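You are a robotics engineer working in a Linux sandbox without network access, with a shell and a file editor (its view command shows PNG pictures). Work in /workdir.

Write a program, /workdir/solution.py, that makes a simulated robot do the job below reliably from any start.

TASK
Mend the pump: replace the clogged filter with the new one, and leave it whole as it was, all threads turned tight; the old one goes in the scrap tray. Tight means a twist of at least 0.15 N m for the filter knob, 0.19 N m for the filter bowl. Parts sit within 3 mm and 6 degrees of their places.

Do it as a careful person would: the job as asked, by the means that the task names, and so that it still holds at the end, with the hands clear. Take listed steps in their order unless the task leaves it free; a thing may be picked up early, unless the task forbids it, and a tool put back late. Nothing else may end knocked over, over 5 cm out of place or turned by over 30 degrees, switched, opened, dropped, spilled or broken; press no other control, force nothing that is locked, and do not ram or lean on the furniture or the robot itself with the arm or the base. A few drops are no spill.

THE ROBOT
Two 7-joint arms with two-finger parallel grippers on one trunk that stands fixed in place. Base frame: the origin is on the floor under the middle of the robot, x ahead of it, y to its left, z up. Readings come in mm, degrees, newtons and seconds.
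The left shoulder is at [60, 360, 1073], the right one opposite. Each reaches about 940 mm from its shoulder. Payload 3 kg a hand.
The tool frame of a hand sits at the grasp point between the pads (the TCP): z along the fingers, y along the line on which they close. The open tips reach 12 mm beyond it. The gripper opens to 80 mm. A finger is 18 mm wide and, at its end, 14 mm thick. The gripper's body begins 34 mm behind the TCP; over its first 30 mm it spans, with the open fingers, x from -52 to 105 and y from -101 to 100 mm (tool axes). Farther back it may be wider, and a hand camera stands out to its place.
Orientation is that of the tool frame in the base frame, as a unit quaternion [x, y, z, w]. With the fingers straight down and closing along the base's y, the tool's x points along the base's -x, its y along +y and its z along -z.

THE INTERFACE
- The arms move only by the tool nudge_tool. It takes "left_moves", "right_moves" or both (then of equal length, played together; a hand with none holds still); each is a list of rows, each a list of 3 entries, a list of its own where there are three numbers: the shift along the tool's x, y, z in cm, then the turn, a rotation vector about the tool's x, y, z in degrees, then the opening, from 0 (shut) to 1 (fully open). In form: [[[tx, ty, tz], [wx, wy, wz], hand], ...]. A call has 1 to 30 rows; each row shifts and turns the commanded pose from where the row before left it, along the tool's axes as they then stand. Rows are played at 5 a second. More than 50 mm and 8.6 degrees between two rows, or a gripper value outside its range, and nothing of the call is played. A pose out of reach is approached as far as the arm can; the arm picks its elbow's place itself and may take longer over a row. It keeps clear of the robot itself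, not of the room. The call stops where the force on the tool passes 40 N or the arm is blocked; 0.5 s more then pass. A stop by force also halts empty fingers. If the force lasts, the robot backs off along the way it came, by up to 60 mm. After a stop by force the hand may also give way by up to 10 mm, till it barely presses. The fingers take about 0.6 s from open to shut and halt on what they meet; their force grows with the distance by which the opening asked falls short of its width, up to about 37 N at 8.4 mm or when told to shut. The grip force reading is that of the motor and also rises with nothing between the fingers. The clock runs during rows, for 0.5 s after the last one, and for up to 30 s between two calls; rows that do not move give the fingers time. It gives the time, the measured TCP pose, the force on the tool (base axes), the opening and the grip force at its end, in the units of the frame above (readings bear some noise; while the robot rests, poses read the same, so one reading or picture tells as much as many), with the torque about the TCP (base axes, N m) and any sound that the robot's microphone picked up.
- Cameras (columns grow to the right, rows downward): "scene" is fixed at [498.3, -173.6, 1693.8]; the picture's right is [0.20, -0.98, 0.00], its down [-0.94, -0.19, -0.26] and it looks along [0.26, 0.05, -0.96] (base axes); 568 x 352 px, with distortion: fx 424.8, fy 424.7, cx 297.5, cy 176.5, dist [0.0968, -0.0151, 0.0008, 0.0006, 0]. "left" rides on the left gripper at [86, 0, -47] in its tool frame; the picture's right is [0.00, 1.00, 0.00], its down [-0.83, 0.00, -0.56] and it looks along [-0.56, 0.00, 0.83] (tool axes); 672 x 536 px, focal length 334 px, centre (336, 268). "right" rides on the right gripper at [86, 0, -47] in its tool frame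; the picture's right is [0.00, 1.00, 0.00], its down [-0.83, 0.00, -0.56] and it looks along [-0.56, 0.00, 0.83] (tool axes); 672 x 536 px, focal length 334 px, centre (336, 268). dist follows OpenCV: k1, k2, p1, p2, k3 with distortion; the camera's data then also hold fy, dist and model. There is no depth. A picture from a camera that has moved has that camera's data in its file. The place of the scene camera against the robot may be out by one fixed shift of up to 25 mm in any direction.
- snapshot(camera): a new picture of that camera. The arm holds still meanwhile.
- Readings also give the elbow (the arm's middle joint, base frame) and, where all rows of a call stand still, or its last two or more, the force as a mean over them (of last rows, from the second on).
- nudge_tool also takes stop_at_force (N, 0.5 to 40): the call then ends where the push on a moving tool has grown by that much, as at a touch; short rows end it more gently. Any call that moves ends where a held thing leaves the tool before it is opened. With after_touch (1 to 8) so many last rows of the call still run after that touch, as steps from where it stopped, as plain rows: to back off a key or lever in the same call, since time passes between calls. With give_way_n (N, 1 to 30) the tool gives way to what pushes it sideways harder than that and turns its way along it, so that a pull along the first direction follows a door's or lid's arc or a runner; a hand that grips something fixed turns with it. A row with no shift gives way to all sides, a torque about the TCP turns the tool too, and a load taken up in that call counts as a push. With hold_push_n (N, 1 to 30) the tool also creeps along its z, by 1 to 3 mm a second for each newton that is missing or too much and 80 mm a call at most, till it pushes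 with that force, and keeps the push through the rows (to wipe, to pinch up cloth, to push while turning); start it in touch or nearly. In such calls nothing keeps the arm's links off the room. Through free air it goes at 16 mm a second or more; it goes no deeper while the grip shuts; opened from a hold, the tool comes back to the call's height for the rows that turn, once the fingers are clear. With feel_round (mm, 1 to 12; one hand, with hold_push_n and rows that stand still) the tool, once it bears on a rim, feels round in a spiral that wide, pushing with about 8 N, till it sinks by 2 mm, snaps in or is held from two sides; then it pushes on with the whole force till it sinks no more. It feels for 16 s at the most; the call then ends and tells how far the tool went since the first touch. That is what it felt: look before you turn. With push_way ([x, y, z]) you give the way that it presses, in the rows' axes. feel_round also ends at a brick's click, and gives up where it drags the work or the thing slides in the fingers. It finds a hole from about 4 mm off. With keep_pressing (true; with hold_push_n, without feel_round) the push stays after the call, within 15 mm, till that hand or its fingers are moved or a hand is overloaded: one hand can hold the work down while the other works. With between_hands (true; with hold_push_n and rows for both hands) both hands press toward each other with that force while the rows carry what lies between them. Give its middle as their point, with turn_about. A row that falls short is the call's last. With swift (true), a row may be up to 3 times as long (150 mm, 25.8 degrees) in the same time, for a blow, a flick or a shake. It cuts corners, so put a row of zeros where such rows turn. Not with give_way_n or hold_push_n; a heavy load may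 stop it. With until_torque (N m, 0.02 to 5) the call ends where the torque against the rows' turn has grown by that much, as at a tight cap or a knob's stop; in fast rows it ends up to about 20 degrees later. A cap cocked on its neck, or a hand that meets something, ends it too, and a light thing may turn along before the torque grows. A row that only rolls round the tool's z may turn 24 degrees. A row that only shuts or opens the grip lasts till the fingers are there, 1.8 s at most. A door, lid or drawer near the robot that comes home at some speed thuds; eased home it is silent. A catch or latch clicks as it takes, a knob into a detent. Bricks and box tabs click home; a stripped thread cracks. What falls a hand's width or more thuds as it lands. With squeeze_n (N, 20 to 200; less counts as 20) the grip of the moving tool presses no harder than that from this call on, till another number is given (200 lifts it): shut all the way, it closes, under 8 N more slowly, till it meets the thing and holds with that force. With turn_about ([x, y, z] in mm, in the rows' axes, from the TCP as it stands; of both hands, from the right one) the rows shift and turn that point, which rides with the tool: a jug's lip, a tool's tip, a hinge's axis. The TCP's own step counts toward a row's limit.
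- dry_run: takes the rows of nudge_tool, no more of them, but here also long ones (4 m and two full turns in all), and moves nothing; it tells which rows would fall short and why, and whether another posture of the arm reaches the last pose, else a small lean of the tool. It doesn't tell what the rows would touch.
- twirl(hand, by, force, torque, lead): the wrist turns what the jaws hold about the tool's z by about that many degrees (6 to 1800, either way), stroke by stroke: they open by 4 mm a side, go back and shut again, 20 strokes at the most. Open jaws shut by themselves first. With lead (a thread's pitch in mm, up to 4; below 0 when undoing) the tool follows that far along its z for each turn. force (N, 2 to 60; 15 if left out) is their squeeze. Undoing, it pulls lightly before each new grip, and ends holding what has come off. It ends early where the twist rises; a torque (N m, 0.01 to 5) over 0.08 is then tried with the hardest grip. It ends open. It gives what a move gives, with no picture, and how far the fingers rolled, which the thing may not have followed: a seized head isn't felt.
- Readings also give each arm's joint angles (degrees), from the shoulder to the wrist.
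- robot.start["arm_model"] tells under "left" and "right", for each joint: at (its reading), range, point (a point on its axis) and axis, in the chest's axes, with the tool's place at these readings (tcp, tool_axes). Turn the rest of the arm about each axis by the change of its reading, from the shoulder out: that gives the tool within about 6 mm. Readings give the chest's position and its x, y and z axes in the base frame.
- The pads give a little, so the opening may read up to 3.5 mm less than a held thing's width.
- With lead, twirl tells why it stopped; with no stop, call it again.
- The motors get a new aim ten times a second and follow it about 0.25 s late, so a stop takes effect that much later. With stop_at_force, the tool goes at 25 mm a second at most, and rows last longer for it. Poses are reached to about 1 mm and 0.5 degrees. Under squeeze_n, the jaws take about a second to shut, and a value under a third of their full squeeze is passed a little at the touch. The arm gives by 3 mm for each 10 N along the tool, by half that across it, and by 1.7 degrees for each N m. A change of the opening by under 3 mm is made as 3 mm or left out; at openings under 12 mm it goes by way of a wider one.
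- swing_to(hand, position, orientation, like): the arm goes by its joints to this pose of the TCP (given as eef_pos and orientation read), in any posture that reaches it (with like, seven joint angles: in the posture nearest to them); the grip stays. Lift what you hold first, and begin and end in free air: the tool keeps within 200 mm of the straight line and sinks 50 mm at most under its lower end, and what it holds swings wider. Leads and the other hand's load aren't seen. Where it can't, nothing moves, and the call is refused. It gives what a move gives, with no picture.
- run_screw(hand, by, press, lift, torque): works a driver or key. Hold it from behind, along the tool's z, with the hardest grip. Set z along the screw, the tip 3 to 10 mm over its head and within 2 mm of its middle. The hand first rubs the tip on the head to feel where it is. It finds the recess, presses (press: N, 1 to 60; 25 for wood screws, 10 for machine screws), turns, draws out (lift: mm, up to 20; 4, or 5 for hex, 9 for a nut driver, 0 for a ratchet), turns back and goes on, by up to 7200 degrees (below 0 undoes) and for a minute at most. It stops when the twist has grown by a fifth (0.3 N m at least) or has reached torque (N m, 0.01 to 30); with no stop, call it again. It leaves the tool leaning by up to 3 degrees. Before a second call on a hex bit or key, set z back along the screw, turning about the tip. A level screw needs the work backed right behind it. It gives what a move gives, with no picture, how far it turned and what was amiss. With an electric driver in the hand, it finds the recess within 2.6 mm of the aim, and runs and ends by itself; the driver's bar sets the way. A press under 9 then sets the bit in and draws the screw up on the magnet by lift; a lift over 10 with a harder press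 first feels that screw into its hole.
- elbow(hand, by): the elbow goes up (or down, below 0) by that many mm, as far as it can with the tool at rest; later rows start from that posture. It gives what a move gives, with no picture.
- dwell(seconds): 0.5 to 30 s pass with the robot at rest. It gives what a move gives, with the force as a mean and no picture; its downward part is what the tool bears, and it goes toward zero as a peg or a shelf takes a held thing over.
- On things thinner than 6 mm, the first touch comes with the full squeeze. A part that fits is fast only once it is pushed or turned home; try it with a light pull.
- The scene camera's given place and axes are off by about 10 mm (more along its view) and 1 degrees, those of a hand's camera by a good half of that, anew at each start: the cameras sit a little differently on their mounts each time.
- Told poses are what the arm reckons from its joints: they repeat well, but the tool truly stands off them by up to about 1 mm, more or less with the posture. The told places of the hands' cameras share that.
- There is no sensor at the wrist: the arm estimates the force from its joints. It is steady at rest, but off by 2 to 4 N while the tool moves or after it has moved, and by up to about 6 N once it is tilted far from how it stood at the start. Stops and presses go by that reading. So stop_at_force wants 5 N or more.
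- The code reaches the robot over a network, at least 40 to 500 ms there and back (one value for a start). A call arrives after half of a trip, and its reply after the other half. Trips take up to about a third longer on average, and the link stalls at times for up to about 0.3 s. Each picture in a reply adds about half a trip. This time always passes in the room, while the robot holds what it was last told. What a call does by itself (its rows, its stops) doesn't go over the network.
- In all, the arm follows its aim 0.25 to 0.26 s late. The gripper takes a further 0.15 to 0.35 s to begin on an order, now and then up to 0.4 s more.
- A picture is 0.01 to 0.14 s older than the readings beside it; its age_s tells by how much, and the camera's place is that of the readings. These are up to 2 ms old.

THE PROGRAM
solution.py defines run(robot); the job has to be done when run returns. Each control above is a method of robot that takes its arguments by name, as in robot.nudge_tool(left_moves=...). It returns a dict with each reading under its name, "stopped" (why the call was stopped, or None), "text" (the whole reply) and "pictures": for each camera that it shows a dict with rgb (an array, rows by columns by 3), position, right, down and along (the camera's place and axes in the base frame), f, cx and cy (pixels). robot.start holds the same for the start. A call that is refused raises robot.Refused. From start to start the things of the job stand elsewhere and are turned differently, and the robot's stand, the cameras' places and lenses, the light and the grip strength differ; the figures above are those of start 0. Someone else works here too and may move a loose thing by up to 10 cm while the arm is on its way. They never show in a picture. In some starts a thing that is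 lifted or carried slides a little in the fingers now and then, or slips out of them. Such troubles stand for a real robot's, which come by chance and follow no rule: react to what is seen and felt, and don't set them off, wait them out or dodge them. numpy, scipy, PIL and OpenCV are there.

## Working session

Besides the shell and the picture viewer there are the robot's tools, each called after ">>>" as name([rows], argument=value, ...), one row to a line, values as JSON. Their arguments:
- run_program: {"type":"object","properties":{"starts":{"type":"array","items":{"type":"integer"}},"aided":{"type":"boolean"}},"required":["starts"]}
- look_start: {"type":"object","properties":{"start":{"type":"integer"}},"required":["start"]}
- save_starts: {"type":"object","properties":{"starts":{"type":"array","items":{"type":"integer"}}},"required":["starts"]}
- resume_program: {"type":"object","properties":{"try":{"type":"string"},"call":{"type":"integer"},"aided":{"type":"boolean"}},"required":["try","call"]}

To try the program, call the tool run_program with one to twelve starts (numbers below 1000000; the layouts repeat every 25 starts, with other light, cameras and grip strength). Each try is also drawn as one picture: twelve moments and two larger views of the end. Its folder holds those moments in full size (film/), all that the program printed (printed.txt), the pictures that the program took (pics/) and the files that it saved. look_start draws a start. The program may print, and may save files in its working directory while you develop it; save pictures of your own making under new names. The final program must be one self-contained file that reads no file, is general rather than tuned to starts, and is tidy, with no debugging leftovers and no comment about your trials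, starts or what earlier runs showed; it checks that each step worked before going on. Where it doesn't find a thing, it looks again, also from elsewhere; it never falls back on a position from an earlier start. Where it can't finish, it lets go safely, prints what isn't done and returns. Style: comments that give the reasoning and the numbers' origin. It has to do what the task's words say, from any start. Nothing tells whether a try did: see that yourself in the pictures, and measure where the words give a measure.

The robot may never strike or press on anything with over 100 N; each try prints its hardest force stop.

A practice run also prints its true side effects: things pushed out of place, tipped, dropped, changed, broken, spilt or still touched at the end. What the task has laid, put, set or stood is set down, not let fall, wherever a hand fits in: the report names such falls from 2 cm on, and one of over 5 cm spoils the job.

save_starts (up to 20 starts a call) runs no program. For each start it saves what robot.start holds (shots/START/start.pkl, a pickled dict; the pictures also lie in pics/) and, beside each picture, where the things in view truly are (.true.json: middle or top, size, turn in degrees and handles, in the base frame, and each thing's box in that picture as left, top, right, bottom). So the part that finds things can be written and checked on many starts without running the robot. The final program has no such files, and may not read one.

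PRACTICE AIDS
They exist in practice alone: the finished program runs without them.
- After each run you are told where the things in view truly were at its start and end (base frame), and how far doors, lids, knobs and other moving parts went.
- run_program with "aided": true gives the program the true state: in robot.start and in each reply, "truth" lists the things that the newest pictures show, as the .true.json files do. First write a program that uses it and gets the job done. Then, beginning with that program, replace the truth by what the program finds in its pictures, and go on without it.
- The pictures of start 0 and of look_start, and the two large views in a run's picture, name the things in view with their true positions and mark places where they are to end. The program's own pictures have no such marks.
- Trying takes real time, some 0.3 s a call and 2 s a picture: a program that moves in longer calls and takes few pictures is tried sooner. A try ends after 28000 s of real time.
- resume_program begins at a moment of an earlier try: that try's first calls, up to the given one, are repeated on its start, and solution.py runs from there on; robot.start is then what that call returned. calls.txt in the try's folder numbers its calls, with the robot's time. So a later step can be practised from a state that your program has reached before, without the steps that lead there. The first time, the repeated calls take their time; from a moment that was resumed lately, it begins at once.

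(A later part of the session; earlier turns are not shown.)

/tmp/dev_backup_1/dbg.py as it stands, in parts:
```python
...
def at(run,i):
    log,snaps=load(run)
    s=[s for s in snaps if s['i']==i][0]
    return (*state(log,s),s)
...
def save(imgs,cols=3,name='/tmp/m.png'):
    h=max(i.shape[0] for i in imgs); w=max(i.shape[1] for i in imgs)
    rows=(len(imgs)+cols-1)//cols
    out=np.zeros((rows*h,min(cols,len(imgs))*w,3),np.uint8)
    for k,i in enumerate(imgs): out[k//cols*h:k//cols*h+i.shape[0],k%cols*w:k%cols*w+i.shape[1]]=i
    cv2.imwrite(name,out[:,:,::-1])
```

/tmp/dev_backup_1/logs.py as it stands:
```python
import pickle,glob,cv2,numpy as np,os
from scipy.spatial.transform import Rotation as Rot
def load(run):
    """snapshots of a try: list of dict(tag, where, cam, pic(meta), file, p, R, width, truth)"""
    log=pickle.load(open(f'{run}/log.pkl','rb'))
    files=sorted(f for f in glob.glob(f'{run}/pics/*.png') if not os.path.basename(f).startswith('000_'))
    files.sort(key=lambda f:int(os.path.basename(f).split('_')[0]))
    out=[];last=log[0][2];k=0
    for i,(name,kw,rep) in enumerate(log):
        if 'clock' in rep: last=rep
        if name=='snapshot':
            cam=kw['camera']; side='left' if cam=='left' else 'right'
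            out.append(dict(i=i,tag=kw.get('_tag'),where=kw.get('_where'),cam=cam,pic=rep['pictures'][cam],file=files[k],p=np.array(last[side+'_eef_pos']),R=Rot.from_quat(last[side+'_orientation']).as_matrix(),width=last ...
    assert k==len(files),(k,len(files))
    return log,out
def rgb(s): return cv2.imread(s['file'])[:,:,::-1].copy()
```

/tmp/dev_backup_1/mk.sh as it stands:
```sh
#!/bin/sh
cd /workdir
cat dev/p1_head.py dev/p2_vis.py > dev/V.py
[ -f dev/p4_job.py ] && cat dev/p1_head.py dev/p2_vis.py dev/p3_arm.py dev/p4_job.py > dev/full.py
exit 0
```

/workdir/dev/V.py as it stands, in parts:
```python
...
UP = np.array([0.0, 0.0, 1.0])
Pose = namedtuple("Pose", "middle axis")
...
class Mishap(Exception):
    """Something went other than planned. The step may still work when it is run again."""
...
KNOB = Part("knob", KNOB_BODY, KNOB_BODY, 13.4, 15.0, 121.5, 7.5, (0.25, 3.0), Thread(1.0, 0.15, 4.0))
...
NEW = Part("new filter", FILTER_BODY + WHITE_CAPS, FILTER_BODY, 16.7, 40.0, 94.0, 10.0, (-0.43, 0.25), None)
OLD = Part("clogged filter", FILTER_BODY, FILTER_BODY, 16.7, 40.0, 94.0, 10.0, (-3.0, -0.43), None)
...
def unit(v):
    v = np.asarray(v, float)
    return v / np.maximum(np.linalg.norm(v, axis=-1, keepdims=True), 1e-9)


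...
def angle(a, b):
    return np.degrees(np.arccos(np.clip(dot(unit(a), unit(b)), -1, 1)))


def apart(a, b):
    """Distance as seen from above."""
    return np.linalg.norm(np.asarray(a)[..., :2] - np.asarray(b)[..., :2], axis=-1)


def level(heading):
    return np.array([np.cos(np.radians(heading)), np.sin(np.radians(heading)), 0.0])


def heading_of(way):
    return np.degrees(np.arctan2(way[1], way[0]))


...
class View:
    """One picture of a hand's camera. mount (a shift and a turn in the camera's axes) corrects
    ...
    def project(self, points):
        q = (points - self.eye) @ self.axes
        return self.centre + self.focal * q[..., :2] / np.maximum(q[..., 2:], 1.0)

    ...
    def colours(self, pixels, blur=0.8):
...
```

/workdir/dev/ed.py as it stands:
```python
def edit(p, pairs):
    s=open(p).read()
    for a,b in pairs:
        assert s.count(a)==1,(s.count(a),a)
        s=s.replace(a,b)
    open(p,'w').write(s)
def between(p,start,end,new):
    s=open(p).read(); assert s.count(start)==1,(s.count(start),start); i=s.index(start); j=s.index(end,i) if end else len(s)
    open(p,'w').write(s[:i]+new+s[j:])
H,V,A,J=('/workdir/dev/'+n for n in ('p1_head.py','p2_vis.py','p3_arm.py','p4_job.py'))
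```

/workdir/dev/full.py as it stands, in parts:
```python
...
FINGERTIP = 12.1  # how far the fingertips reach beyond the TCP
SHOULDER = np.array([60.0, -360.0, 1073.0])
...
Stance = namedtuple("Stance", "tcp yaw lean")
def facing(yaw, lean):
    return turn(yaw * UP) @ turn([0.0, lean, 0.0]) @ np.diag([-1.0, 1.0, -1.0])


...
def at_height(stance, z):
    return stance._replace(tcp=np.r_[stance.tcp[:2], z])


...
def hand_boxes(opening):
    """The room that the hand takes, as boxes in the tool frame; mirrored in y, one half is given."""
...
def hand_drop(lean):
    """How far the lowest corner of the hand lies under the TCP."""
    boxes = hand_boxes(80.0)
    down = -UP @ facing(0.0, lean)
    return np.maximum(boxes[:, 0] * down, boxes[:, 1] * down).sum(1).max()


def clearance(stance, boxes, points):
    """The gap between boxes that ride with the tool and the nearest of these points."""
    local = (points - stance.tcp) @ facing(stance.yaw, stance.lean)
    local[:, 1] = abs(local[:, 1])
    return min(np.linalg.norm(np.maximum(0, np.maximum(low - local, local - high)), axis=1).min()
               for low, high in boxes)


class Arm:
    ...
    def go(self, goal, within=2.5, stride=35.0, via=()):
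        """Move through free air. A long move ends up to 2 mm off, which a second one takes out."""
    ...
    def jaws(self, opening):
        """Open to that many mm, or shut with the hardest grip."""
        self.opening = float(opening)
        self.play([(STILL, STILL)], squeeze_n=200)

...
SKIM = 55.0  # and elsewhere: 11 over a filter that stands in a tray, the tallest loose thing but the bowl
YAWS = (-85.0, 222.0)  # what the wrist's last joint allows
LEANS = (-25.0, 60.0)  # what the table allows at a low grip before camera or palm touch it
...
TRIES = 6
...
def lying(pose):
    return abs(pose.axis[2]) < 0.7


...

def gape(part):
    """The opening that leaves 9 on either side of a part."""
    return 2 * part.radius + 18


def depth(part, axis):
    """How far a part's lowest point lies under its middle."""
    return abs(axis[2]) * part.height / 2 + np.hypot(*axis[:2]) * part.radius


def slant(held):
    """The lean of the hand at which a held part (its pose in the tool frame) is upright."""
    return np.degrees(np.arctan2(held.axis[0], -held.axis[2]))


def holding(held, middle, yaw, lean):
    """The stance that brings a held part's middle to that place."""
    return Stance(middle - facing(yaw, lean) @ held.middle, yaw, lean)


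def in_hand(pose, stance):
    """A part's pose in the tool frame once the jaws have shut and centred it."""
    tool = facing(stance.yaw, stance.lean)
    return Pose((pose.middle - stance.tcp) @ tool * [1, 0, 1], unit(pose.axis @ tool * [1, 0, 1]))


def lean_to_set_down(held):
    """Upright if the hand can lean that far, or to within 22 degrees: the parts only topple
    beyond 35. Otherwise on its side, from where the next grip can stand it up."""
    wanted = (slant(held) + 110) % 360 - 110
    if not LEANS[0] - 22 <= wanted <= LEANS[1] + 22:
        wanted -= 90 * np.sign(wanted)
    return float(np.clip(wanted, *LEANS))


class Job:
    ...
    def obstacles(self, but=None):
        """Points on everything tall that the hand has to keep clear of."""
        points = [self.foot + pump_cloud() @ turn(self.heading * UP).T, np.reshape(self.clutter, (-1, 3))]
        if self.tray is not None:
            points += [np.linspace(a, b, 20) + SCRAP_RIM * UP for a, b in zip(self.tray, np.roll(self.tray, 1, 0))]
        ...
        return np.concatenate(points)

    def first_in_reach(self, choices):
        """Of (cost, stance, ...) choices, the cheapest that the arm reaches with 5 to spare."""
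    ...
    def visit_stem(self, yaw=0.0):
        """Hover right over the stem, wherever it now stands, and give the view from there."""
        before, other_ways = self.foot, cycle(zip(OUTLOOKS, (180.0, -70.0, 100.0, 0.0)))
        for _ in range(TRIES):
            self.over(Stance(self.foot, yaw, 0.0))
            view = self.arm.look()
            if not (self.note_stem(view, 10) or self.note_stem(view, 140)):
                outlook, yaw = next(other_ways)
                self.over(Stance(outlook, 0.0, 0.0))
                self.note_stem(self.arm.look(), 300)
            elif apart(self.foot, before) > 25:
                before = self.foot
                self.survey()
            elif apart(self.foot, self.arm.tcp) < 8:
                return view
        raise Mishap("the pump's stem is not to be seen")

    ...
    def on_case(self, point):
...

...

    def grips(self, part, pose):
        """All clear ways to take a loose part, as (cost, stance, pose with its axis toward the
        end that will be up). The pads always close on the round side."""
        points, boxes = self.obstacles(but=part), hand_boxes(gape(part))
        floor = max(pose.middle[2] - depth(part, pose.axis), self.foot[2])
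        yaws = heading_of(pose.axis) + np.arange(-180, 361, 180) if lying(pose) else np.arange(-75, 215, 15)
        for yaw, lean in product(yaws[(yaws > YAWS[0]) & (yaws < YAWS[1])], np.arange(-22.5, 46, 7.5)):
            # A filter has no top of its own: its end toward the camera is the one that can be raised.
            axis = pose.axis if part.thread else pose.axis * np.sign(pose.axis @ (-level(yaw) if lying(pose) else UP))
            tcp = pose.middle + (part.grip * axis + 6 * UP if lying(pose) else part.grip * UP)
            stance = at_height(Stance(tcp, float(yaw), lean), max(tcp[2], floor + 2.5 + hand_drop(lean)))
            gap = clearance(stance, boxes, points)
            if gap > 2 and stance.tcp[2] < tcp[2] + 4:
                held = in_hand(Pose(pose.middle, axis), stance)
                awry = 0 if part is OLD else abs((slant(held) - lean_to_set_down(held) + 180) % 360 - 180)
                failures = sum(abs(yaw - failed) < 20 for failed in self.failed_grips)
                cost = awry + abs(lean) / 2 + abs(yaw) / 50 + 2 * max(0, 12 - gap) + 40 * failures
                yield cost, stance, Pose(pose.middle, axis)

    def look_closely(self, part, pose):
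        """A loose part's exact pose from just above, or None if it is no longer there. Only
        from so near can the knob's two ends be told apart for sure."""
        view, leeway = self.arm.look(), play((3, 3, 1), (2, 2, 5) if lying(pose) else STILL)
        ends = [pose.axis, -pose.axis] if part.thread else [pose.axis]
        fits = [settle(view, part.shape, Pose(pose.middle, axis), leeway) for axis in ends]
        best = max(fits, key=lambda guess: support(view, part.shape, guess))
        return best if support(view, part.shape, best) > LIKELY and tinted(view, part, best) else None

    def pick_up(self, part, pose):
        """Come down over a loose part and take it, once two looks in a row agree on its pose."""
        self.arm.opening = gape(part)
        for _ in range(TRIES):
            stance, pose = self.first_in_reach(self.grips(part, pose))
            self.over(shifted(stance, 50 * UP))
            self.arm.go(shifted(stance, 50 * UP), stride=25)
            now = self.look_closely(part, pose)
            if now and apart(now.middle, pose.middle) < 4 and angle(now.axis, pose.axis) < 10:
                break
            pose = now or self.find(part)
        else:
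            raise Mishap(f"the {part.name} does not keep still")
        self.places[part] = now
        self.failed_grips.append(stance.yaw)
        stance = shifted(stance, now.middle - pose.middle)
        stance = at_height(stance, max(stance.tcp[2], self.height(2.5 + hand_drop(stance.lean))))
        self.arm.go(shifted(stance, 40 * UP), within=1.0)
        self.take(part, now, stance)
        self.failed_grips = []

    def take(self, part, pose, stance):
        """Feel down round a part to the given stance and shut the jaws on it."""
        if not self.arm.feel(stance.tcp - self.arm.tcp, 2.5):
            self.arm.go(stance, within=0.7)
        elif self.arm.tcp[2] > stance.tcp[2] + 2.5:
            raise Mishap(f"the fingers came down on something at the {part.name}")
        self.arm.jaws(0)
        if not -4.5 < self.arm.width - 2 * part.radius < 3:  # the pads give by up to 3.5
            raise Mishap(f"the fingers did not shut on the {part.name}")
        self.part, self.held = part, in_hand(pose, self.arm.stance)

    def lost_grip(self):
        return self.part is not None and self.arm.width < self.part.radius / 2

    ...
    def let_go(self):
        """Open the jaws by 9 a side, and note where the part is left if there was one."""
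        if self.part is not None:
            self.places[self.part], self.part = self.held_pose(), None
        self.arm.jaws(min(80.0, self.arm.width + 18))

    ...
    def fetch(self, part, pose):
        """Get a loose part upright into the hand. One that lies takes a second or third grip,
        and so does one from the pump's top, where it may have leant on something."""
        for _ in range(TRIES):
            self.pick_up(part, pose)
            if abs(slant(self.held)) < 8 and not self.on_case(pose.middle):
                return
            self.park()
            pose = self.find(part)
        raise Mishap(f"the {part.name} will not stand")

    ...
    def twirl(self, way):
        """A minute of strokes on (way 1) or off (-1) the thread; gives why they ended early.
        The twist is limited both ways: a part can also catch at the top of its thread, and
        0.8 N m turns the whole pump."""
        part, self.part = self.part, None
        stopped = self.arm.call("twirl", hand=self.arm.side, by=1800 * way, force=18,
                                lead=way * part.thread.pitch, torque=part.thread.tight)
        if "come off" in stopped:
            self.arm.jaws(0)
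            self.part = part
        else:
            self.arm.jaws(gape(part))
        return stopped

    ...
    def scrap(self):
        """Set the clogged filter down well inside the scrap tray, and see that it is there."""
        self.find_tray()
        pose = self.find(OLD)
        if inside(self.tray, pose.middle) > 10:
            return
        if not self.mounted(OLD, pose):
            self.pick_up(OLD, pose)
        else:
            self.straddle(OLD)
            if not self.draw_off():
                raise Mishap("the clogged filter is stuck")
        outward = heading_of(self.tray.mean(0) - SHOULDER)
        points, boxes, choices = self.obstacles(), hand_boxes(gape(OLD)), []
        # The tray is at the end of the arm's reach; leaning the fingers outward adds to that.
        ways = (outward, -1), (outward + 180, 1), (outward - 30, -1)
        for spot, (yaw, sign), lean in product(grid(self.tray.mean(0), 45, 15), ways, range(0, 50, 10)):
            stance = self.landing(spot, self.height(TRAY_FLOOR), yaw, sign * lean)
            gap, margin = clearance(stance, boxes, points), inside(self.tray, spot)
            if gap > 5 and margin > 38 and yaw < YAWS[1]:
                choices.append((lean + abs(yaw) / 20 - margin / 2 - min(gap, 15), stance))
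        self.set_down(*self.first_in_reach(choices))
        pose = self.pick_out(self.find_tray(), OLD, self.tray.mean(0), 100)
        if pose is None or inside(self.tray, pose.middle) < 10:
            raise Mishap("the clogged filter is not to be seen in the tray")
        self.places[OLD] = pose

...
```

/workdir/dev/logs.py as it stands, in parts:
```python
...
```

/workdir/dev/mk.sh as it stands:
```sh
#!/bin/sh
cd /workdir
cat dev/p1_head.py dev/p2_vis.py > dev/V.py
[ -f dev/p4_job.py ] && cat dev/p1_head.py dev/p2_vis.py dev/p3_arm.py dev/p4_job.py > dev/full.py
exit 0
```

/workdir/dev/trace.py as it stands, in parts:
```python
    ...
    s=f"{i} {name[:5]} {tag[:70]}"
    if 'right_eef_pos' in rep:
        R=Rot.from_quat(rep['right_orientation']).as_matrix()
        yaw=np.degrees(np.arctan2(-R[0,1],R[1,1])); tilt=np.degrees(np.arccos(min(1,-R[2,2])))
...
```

View /tmp/m.png

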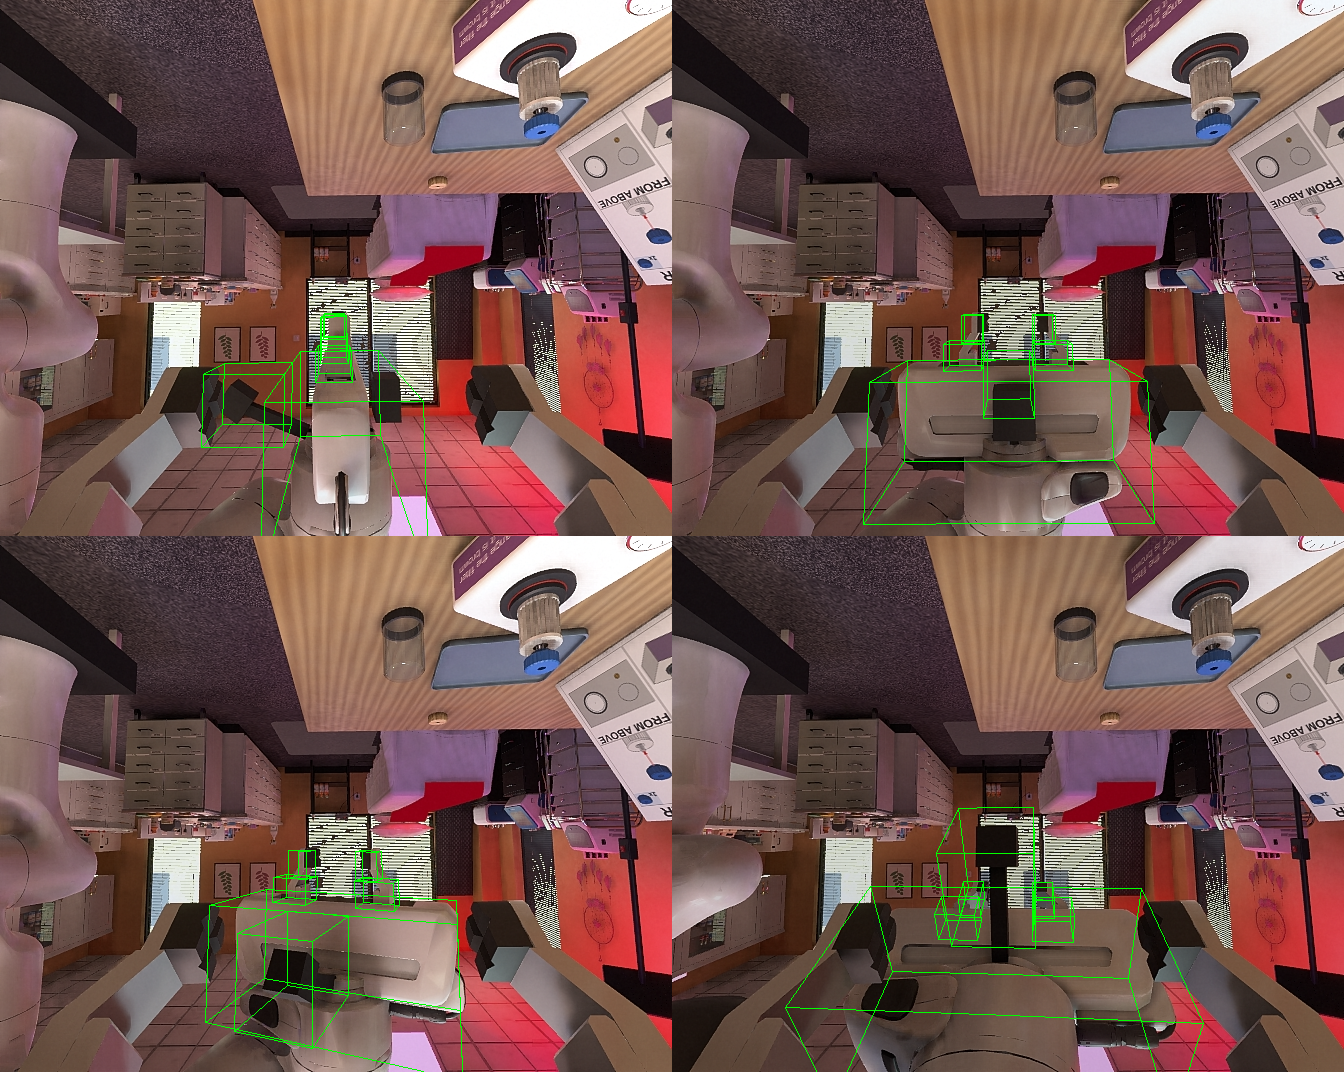

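```bash
cd /workdir && cat > /tmp/t.py <<'E'
from dbg import *
from logs import load,rgb
log,snaps=load('/workdir/runs/037_start22')
ims=[]
def rect(k,plane,val):
    s=snaps[k]
    pic=dict(s['pic']); pic['rgb']=rgb(s)
    v=View(pic,np.zeros(6),s['p'],s['R'],s['width'])
    rep=[l[2] for l in log[:s['i']] if 'right_eef_pos' in l[2]][-1]
    p=np.array(rep['right_eef_pos']); R=Rotation.from_quat(rep['right_orientation']).as_matrix()
    print((v.eye-p)@R)
    S=2.5
    a,z=np.meshgrid(np.arange(-120,120,1/S),np.arange(-140,30,1/S))
    L=np.stack([a,0*a+val,z],-1) if plane=='y' else np.stack([0*a+val,a,z],-1)
    im=np.clip(v.colours(v.project(p+L@R.T),0.5)*1.4,0,255).astype(np.uint8).copy()
    for q in range(-100,120,20): cv2.line(im,(int((q+120)*S),0),(int((q+120)*S),im.shape[0]),(0,255,0) if q else (255,255,0),1); cv2.putText(im,str(q),(int((q+120)*S)+2,12),0,0.35,(255,255,0))
    for q in range(-120,30,20): cv2.line(im,(0,int((q+140)*S)),(14,int((q+140)*S)),(0,255,0),1); cv2.putText(im,str(q),(16,int((q+140)*S)+4),0,0.35,(255,255,0))
    return im
save([rect(0,'y',0),rect(0,'y',100),rect(1,'x',-52),rect(1,'x',-20)],2)
E
dev/py /tmp/t.py
```

```text
[ -1.3 301.6  23.6]
[ -1.3 301.6  23.6]
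[-301.17   -1.07   23.93]
[-301.17   -1.07   23.93]
```

View /tmp/m.png

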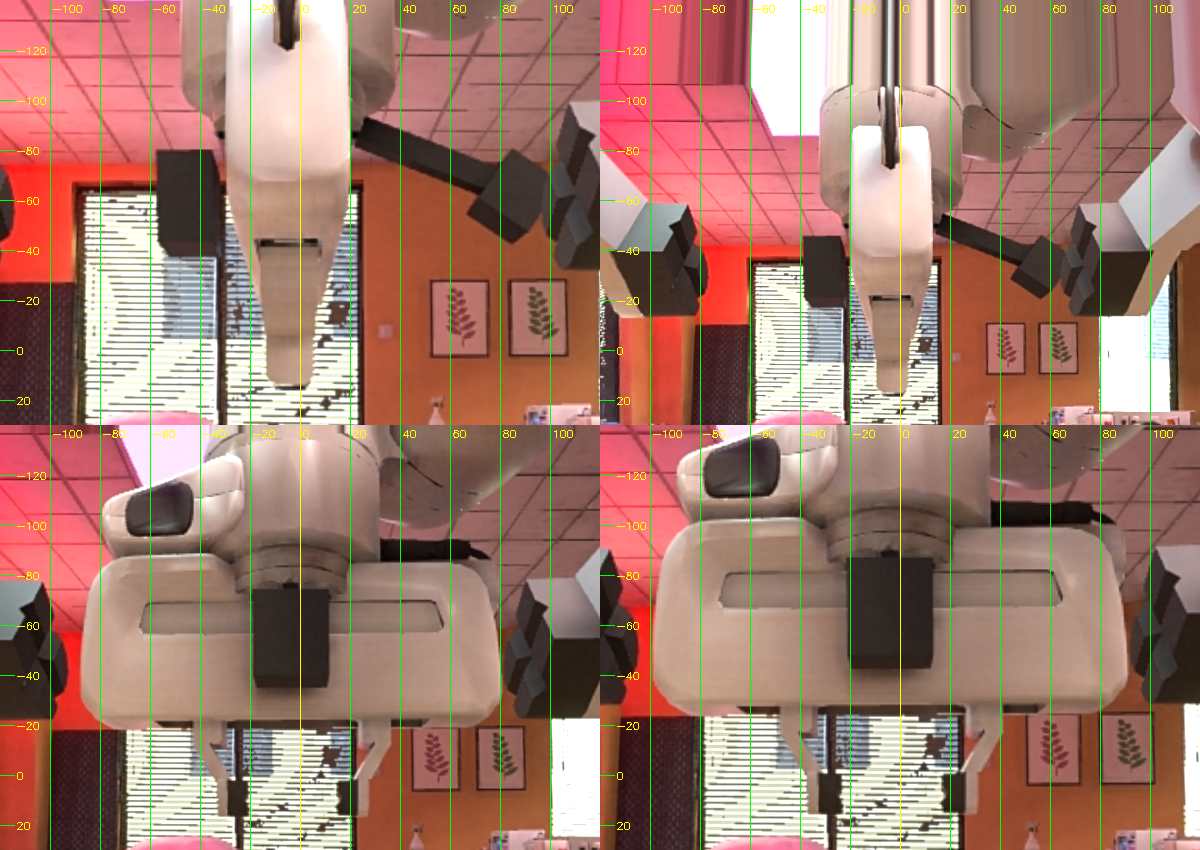

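```bash
cd /workdir && cat > /tmp/e.py <<'E'
from ed import *
between(A,'''    return np.array([[(-10, pad, -12)''','''def hand_drop''','''    return np.array([[(-10, pad, -12), (10, pad + 18, FINGERTIP)],  # a finger's end
                     [(-13, pad, -34), (13, pad + 32, -12)],  # its root
                     [(-22, 0, -130), (22, 101, -34)],  # the palm
                     [(-52, 0, -130), (105, 19, -36)],  # the camera, and the box across from it
                     [(-60, 0, -260), (60, 60, -95)]])  # the wrist


''')
E
dev/py /tmp/e.py; dev/mk.sh
cat > /tmp/t.py <<'E'
from dbg import *
import time
job,v,s=at('/workdir/runs/033_start22',32)
def ok(st):
    wrist = st.tcp - 207 * facing(st.yaw, st.lean)[:, 2]
    return np.linalg.norm(wrist-SHOULDER)<790
def show(part,axis_of,z,heading):
    job.heading=heading
    print(part.name,heading)
    for c in range(48,-49,-12):
        row=''
        for a in range(-48,121,12):
            if np.hypot(a,c)<34 or np.hypot(a-88,c+12)<34 or np.hypot(a-88,c-34)<18: row+='   .'; continue
            m=job.foot+a*level(heading)+c*level(heading+90)+z*UP
            g=[g for g in job.grips(part,Pose(m,axis_of(a,c,heading))) if ok(g[1])]
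            row+='%4d'%len(g)
        print(row)
show(KNOB,lambda a,c,h:-UP,67.5,65)
show(KNOB,lambda a,c,h:level(h+90),73.4,65)
del job.places[NEW]
show(NEW,lambda a,c,h:level(h+np.degrees(np.arctan2(c,a))+90),77,65)
E
dev/py /tmp/t.py; (cat dev/x_drop2.py; echo 'PLAN=[(10,0),(15,90),(22,0),(30,0),(45,0),(80,10),(35,180),(2,270),(4,0),(1.5,180)]') > /tmp/x.py; python3 dev/res.py 023_start22 152 /tmp/x.py
```

```text
knob 65
  60  46  41  27  23  27  35  29  17  17  14   .   .  51  54
  40  26  18  10  10  12   9  14   5   7   .   .   .  30  17
  24  10   .   .   .   .   .   4   4   3   0   .   .   0   0
   9   3   .   .   .   .   .   2   0   0   .   .   .   .   0
   5   1   .   .   .   .   .   0   1   .   .   .   .   .   0
   9   2   .   .   .   .   .   0   0   .   .   .   .   .   .
  25  11   .   .   .   .   .   0   0   .   .   .   .   .   9
  34  21  11   4   0   0   0   0   0   0   .   .   .   .  13
  50  31  21   8   0   0   0   2   4   0   6   5  14  17  19
knob 65
  15  11   9   8   8   8   9  11  12  12  15   .   .  13  10
  11  11   7   7   7   7   7  11   0   0   .   .   .   0   0
   0   0   .   .   .   .   .   0   0   0   0   .   .   0   0
   0   0   .   .   .   .   .   0   0   0   .   .   .   .   0
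   0   0   .   .   .   .   .   0   0   .   .   .   .   .   0
   0   0   .   .   .   .   .   0   0   .   .   .   .   .   .
   0   0   .   .   .   .   .   0   0   .   .   .   .   .   0
   0   0   0   0   0   0   0   0   0   0   .   .   .   .   0
   6   2   2   2   0   0   0   0   0   0   0   0   0   0   0
new filter 65
   0   0   0   0   0   0   0   0   0   0   0   .   .   0   0
   0   0   0   0   0   0   0   0   0   0   .   .   .   0   0
   0   0   .   .   .   .   .   0   0   0   0   .   .   0   0
   0   0   .   .   .   .   .   0   0   0   .   .   .   .   0
   0   0   .   .   .   .   .   0   0   .   .   .   .   .   0
   0   0   .   .   .   .   .   0   0   .   .   .   .   .   .
   0   0   .   .   .   .   .   0   0   .   .   .   .   .   0
   0   0   0   0   0   0   0   0   0   0   .   .   .   .   0
   0   0   0   0   0   0   0   0   0   0   0   0   0   0   0
built from go<line_up<lower_onto_stem<put_on
```

>>> resume_program(try="023_start22", call=152, aided=true)

```text
start 22: the program ran to its end; ended at 560 s after 46 calls; force stops 0; side effects: none; picture: runs/038_start22/film.png
truly, at the start (base frame, mm): vacuum therapy pump middle [764.0, -120.0, 802.0], turned -115.0 degrees; filter middle [776.0, -421.0, 764.0], turned -82.0 degrees; filter knob middle [749.0, -153.0, 861.0], turned -115.0 degrees; filter bowl middle [749.0, -153.0, 844.0], turned -115.0 degrees; clogged filter middle [749.0, -153.0, 834.0], turned -115.0 degrees; scrap top [776.0, 102.0, 744.0], turned -64.0 degrees; scrap tray middle [776.0, 102.0, 754.0], turned -64.0 degrees
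truly, at the end (base frame, mm): vacuum therapy pump middle [763.0, -120.0, 802.0], turned -115.0 degrees; filter middle [749.0, -153.0, 834.0], turned -80.0 degrees; filter knob middle [753.0, -106.0, 815.0], turned -169.0 degrees; filter bowl middle [649.0, -280.0, 777.0], turned 65.0 degrees; clogged filter middle [746.0, 101.0, 764.0], turned -112.0 degrees; scrap top [776.0, 102.0, 744.0], turned -64.0 degrees; scrap tray middle [776.0, 102.0, 754.0], turned -64.0 degrees; spares tray middle [826.0, -383.0, 746.0], turned -82.0 degrees; leaflet middle [1077.0, -264.0, 873.0], turned -91.0 degrees
drop 10/0: (([5.0, 48.0, 74.0], 90), ([763.0, -120.0], -115.0))
Trying to place: there is no clear way for the hand to get there.
Trying to place: there is no clear way for the hand to get there.
Trying to place: there is no clear way for the hand to get there.
Trying to place: there is no clear way for the hand to get there.
Trying to place: there is no clear way for the hand to get there.
Trying to place: there is no clear way for the hand to get there.
FAILED
```

```bash
cd /workdir && cat > /tmp/e.py <<'E'
from ed import *
edit(A,[('(105, 19, -36)],  # the camera','(105, 19, -41)],  # the camera')])
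edit(J,[('''def gape(part):
    """The opening that leaves 9 on either side of a part."""
    return 2 * part.radius + 18


''',''),
('''def holding(held, middle, yaw, lean):''','''def by_ends(held):
    """Whether the pads are on a part's two ends rather than on its round side."""
    return abs(held.axis[1]) > 0.7


def span(part, held):
    return part.height if by_ends(held) else 2 * part.radius


def holding(held, middle, yaw, lean):'''),
('''    """A part's pose in the tool frame once the jaws have shut and centred it."""
    tool = facing(stance.yaw, stance.lean)
    return Pose((pose.middle - stance.tcp) @ tool * [1, 0, 1], unit(pose.axis @ tool * [1, 0, 1]))
''','''    """A part's pose in the tool frame once the jaws have shut, and so centred and squared it."""
    tool = facing(stance.yaw, stance.lean)
    held = Pose((pose.middle - stance.tcp) @ tool * [1, 0, 1], pose.axis @ tool)
    return held._replace(axis=unit(held.axis * ([0, 1, 0] if by_ends(held) else [1, 0, 1])))
'''),
('''    wanted = (slant(held) + 110) % 360 - 110
''','''    wanted = 0.0 if by_ends(held) else (slant(held) + 110) % 360 - 110
'''),
('''            if abs(slant(self.held)) < 8 and not self.on_case(pose.middle):''','''            if angle(self.held.axis, -UP) < 8 and not self.on_case(pose.middle):'''),
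('''        self.arm.opening = gape(part)
        for _ in range(TRIES):
            stance, pose = self.first_in_reach(self.grips(part, pose))
''','''        for _ in range(TRIES):
            stance, pose = self.first_in_reach(self.grips(part, pose))
            self.arm.opening = span(part, in_hand(pose, stance)) + GAPE
'''),
('''        self.arm.opening = gape(part)
        self.arm.go(Stance(middle''','''        self.arm.opening = 2 * part.radius + GAPE
        self.arm.go(Stance(middle'''),
('self.arm.jaws(gape(part))','self.arm.jaws(2 * part.radius + GAPE)'),
('hand_boxes(gape(OLD))','hand_boxes(self.arm.width + GAPE)'),
('''        """Open the jaws by 9 a side, and note where the part is left if there was one."""''','''        """Open the jaws, and note where the part is left if there was one."""'''),
('self.arm.width + 18','self.arm.width + GAPE'),
('''YAWS = (''','''GAPE = 18.0  # the jaws open this much wider than a part: 9 a side
YAWS = ('''),
('''        if not -4.5 < self.arm.width - 2 * part.radius < 3:  # the pads give by up to 3.5
            raise Mishap(f"the fingers did not shut on the {part.name}")
        self.part, self.held = part, in_hand(pose, self.arm.stance)
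''','''        held = in_hand(pose, self.arm.stance)
        # The pads give by up to 3.5, and by its ends the knob is 6 thinner beside its hub.
        if not (-8 if by_ends(held) else -4.5) < self.arm.width - span(part, held) < 3:
            raise Mishap(f"the fingers did not shut on the {part.name}")
        self.part, self.held = part, held
'''),
('self.arm.width < self.part.radius / 2','self.arm.width < span(self.part, self.held) / 3'),
])
between(J,'    def grips(self, part, pose):','    def look_closely(','''    def grips(self, part, pose):
        """All clear ways to take a loose part, as (cost, stance, pose with its axis toward the
        end that will be up). A shallow grip keeps the palm over things close by. A grip by the
        ends cannot stand a lying part up, but gets it out of a corner."""
        points = self.obstacles(but=part)
        points = points[apart(points, pose.middle) < 200]
        floor = max(pose.middle[2] - depth(part, pose.axis), self.foot[2])
        yaws = heading_of(pose.axis) + np.arange(-270, 361, 90) if lying(pose) else np.arange(-80, 220, 10)
        for yaw, lean, shallow in product(yaws[(yaws > YAWS[0]) & (yaws < YAWS[1])], np.arange(-22.5, 46, 7.5), (0, 4)):
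            # A filter has no top of its own: its end toward the camera is the one that can be raised.
            flip = not part.thread and pose.axis @ (-level(yaw) if lying(pose) else UP) < 0
            meant = Pose(pose.middle, -pose.axis if flip else pose.axis)
            ends = by_ends(in_hand(meant, Stance(pose.middle, yaw, lean)))
            if ends:  # the fingertips come 11 under its top
                tcp = pose.middle + (part.radius + FINGERTIP - 11) * UP
            else:  # on a lying part they come 6 past its widest
                tcp = pose.middle + (part.grip * meant.axis + 6 * UP if lying(pose) else part.grip * UP)
            stance = at_height(Stance(tcp, float(yaw), lean), max(tcp[2] + shallow, floor + 2.5 + hand_drop(lean)))
            held = in_hand(meant, stance)
            opening = span(part, held) + GAPE
            if stance.tcp[2] < tcp[2] + 4.5 and opening <= 80:
                gap = clearance(stance, hand_boxes(opening), points)
                awry = 200 if ends else abs((slant(held) - lean_to_set_down(held) + 180) % 360 - 180)
                failures = sum(abs(yaw - failed) < 20 for failed in self.failed_grips)
                cost = (part is not OLD) * awry + abs(lean) / 2 + abs(yaw) / 50 + 6 * shallow + 40 * failures
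                if gap > 2:
                    yield cost + 2 * max(0, 12 - gap), stance, meant

''')
E
dev/py /tmp/e.py; dev/mk.sh; dev/py /tmp/t.py
```

```text
knob 65
 198 163 141 121  98 117 140 138  63  56  55   .   . 182 176
 152  97  69  50  52  49  54  70  20  22   .   .   .  86  67
  95  48   .   .   .   .   .  23  10  11   0   .   .   0  14
  57  21   .   .   .   .   .  19  11   3   .   .   .   .   1
  32  14   .   .   .   .   .   7   8   .   .   .   .   .   0
  61  21   .   .   .   .   .   0   6   .   .   .   .   .   .
  95  49   .   .   .   .   .   0   4   .   .   .   .   .  20
 137  83  55  26   6   0   0   0   4   2   .   .   .   .  46
 163 126  91  56  12  12  10  22  13   8  10  20  35  49  57
knob 65
  44  34  20  18  18  18  20  36  35  38  38   .   .  36  26
  34  32  18  16  16  16  18  31  11   9   .   .   .   4   4
  14  11   .   .   .   .   .  11   7   6   4   .   .   2   3
   9   9   .   .   .   .   .   7   7   4   .   .   .   .   1
   9   9   .   .   .   .   .   7   5   .   .   .   .   .   1
   9   9   .   .   .   .   .   6   5   .   .   .   .   .   .
   9   9   .   .   .   .   .   5   5   .   .   .   .   .   0
  12  10   0   0   6   0   0   5   5   5   .   .   .   .   0
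  26  18   6   6   2   2   2   5   5   6   6   3   4   2   2
new filter 65
  30  26  26  28  28  28  26  26  28  13  30   .   .   8   8
  26  28  28  28  28  28  28  28  26  27   .   .   .   9   6
  26  28   .   .   .   .   .  28  14  10   7   .   .   7   6
  11  11   .   .   .   .   .  13  11   8   .   .   .   .   3
  11  11   .   .   .   .   .   9   7   .   .   .   .   .   5
  11  11   .   .   .   .   .   7   7   .   .   .   .   .   .
  10  28   .   .   .   .   .  14   8   .   .   .   .   .   0
  26  28  26  22  18  14  14  10   8  11   .   .   .   .   3
  29  24  20  18  14  14   8   8  11   8  10  11   8   9   2
```

```bash
cd /workdir && (cat dev/x_drop2.py; echo 'PLAN=[(10,0),(15,90),(22,0),(30,0),(45,0),(80,10),(35,180),(2,270),(4,0),(1.5,180)]') > /tmp/x.py; python3 dev/res.py 023_start22 152 /tmp/x.py
```

```text
built from go<line_up<lower_onto_stem<put_on
```

>>> resume_program(try="023_start22", call=152, aided=true)

```text
start 22: the program ran to its end; ended at 1018 s after 360 calls; force stops 0; side effects: none; picture: runs/039_start22/film.png
truly, at the start (base frame, mm): vacuum therapy pump middle [764.0, -120.0, 802.0], turned -115.0 degrees; filter middle [776.0, -421.0, 764.0], turned -82.0 degrees; filter knob middle [749.0, -153.0, 861.0], turned -115.0 degrees; filter bowl middle [749.0, -153.0, 844.0], turned -115.0 degrees; clogged filter middle [749.0, -153.0, 834.0], turned -115.0 degrees; scrap top [776.0, 102.0, 744.0], turned -64.0 degrees; scrap tray middle [776.0, 102.0, 754.0], turned -64.0 degrees
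truly, at the end (base frame, mm): vacuum therapy pump middle [763.0, -121.0, 802.0], turned -115.0 degrees; filter middle [748.0, -154.0, 834.0], turned -80.0 degrees; filter knob middle [766.0, -90.0, 812.0], turned -21.0 degrees; filter bowl middle [649.0, -280.0, 777.0], turned 65.0 degrees; clogged filter middle [746.0, 101.0, 764.0], turned -112.0 degrees; scrap top [776.0, 102.0, 744.0], turned -64.0 degrees; scrap tray middle [776.0, 102.0, 754.0], turned -64.0 degrees; spares tray middle [826.0, -383.0, 746.0], turned -82.0 degrees; leaflet middle [1077.0, -264.0, 873.0], turned -91.0 degrees
drop 10/0: (([19.0, 46.0, 68.0], 180), ([763.0, -120.0], -115.0))
   after 93s: (([0.0, 1.0, 126.0], 0), ([763.0, -120.0], -115.0))
drop 15/90: (None, None)
   after 60s: (([0.0, 1.0, 126.0], 0), ([763.0, -120.0], -115.0))
drop 22/0: (([-15.0, 83.0, 68.0], 0), ([763.0, -120.0], -115.0))
   after 62s: (([0.0, 1.0, 126.0], 0), ([763.0, -120.0], -115.0))
drop 30/0: (([3.0, 59.0, 68.0], 180), ([763.0, -121.0], -115.0))
   after 94s: (([0.0, 1.0, 126.0], 0), ([763.0, -121.0], -115.0))
drop 45/0: (([18.0, 42.0, 68.0], 0), ([763.0, -121.0], -115.0))
   after 63s: (([1.0, -0.0, 126.0], 0), ([763.0, -121.0], -115.0))
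drop 80/10: (([18.0, 64.0, 71.0], 27), ([763.0, -121.0], -115.0))
Trying to place: there is no clear way for the hand to get there.
Trying to place: there is no clear way for the hand to get there.
Trying to place: there is no clear way for the hand to get there.
Trying to place: there is no clear way for the hand to get there.
Trying to place: there is no clear way for the hand to get there.
Trying to place: there is no clear way for the hand to get there.
FAILED
```

```bash
cd /workdir; ls dev; wc -l dev/p*.py dev/full.py; ls runs | tail -5; cat dev/b.sh dev/mk.sh
```

```text
V.py
a1.py
a2.py
a3.py
b.sh
cal0.py
cal1.py
cal2.py
cal3.py
dbg.py
e1.py
e10.py
e11.py
e2.py
e3.py
e4.py
e5.py
e6.py
e7.py
e8.py
e9.py
ed.py
full.py
lib0.py
log_tail.py
logs.py
mk.sh
mont.py
mounts.pkl
mounts2.pkl
mounts3.pkl
old_vis.py
p1_head.py
p2_vis.py
p3_arm.py
p4_job.py
p_vis.py
pick.py
py
res.py
shapes0.py
show.py
t1.py
t2.py
t3.py
t4.py
t5.py
t6.py
trace.py
vis.py
x_break.py
x_curve.py
x_drop.py
x_drop2.py
x_hand.py
x_jam.py
    70 dev/p1_head.py
   325 dev/p2_vis.py
   159 dev/p3_arm.py
   706 dev/p4_job.py
   131 dev/p_vis.py
    11 dev/pick.py
  1260 dev/full.py
  2662 total
035_start22
036_start22
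037_start22
038_start22
039_start22
#!/bin/sh
cd /workdir; dev/mk.sh; cat dev/full.py $1 dev/log_tail.py > solution.py; python3 -m py_compile solution.py && echo built
#!/bin/sh
cd /workdir
cat dev/p1_head.py dev/p2_vis.py > dev/V.py
[ -f dev/p4_job.py ] && cat dev/p1_head.py dev/p2_vis.py dev/p3_arm.py dev/p4_job.py > dev/full.py
exit 0
```

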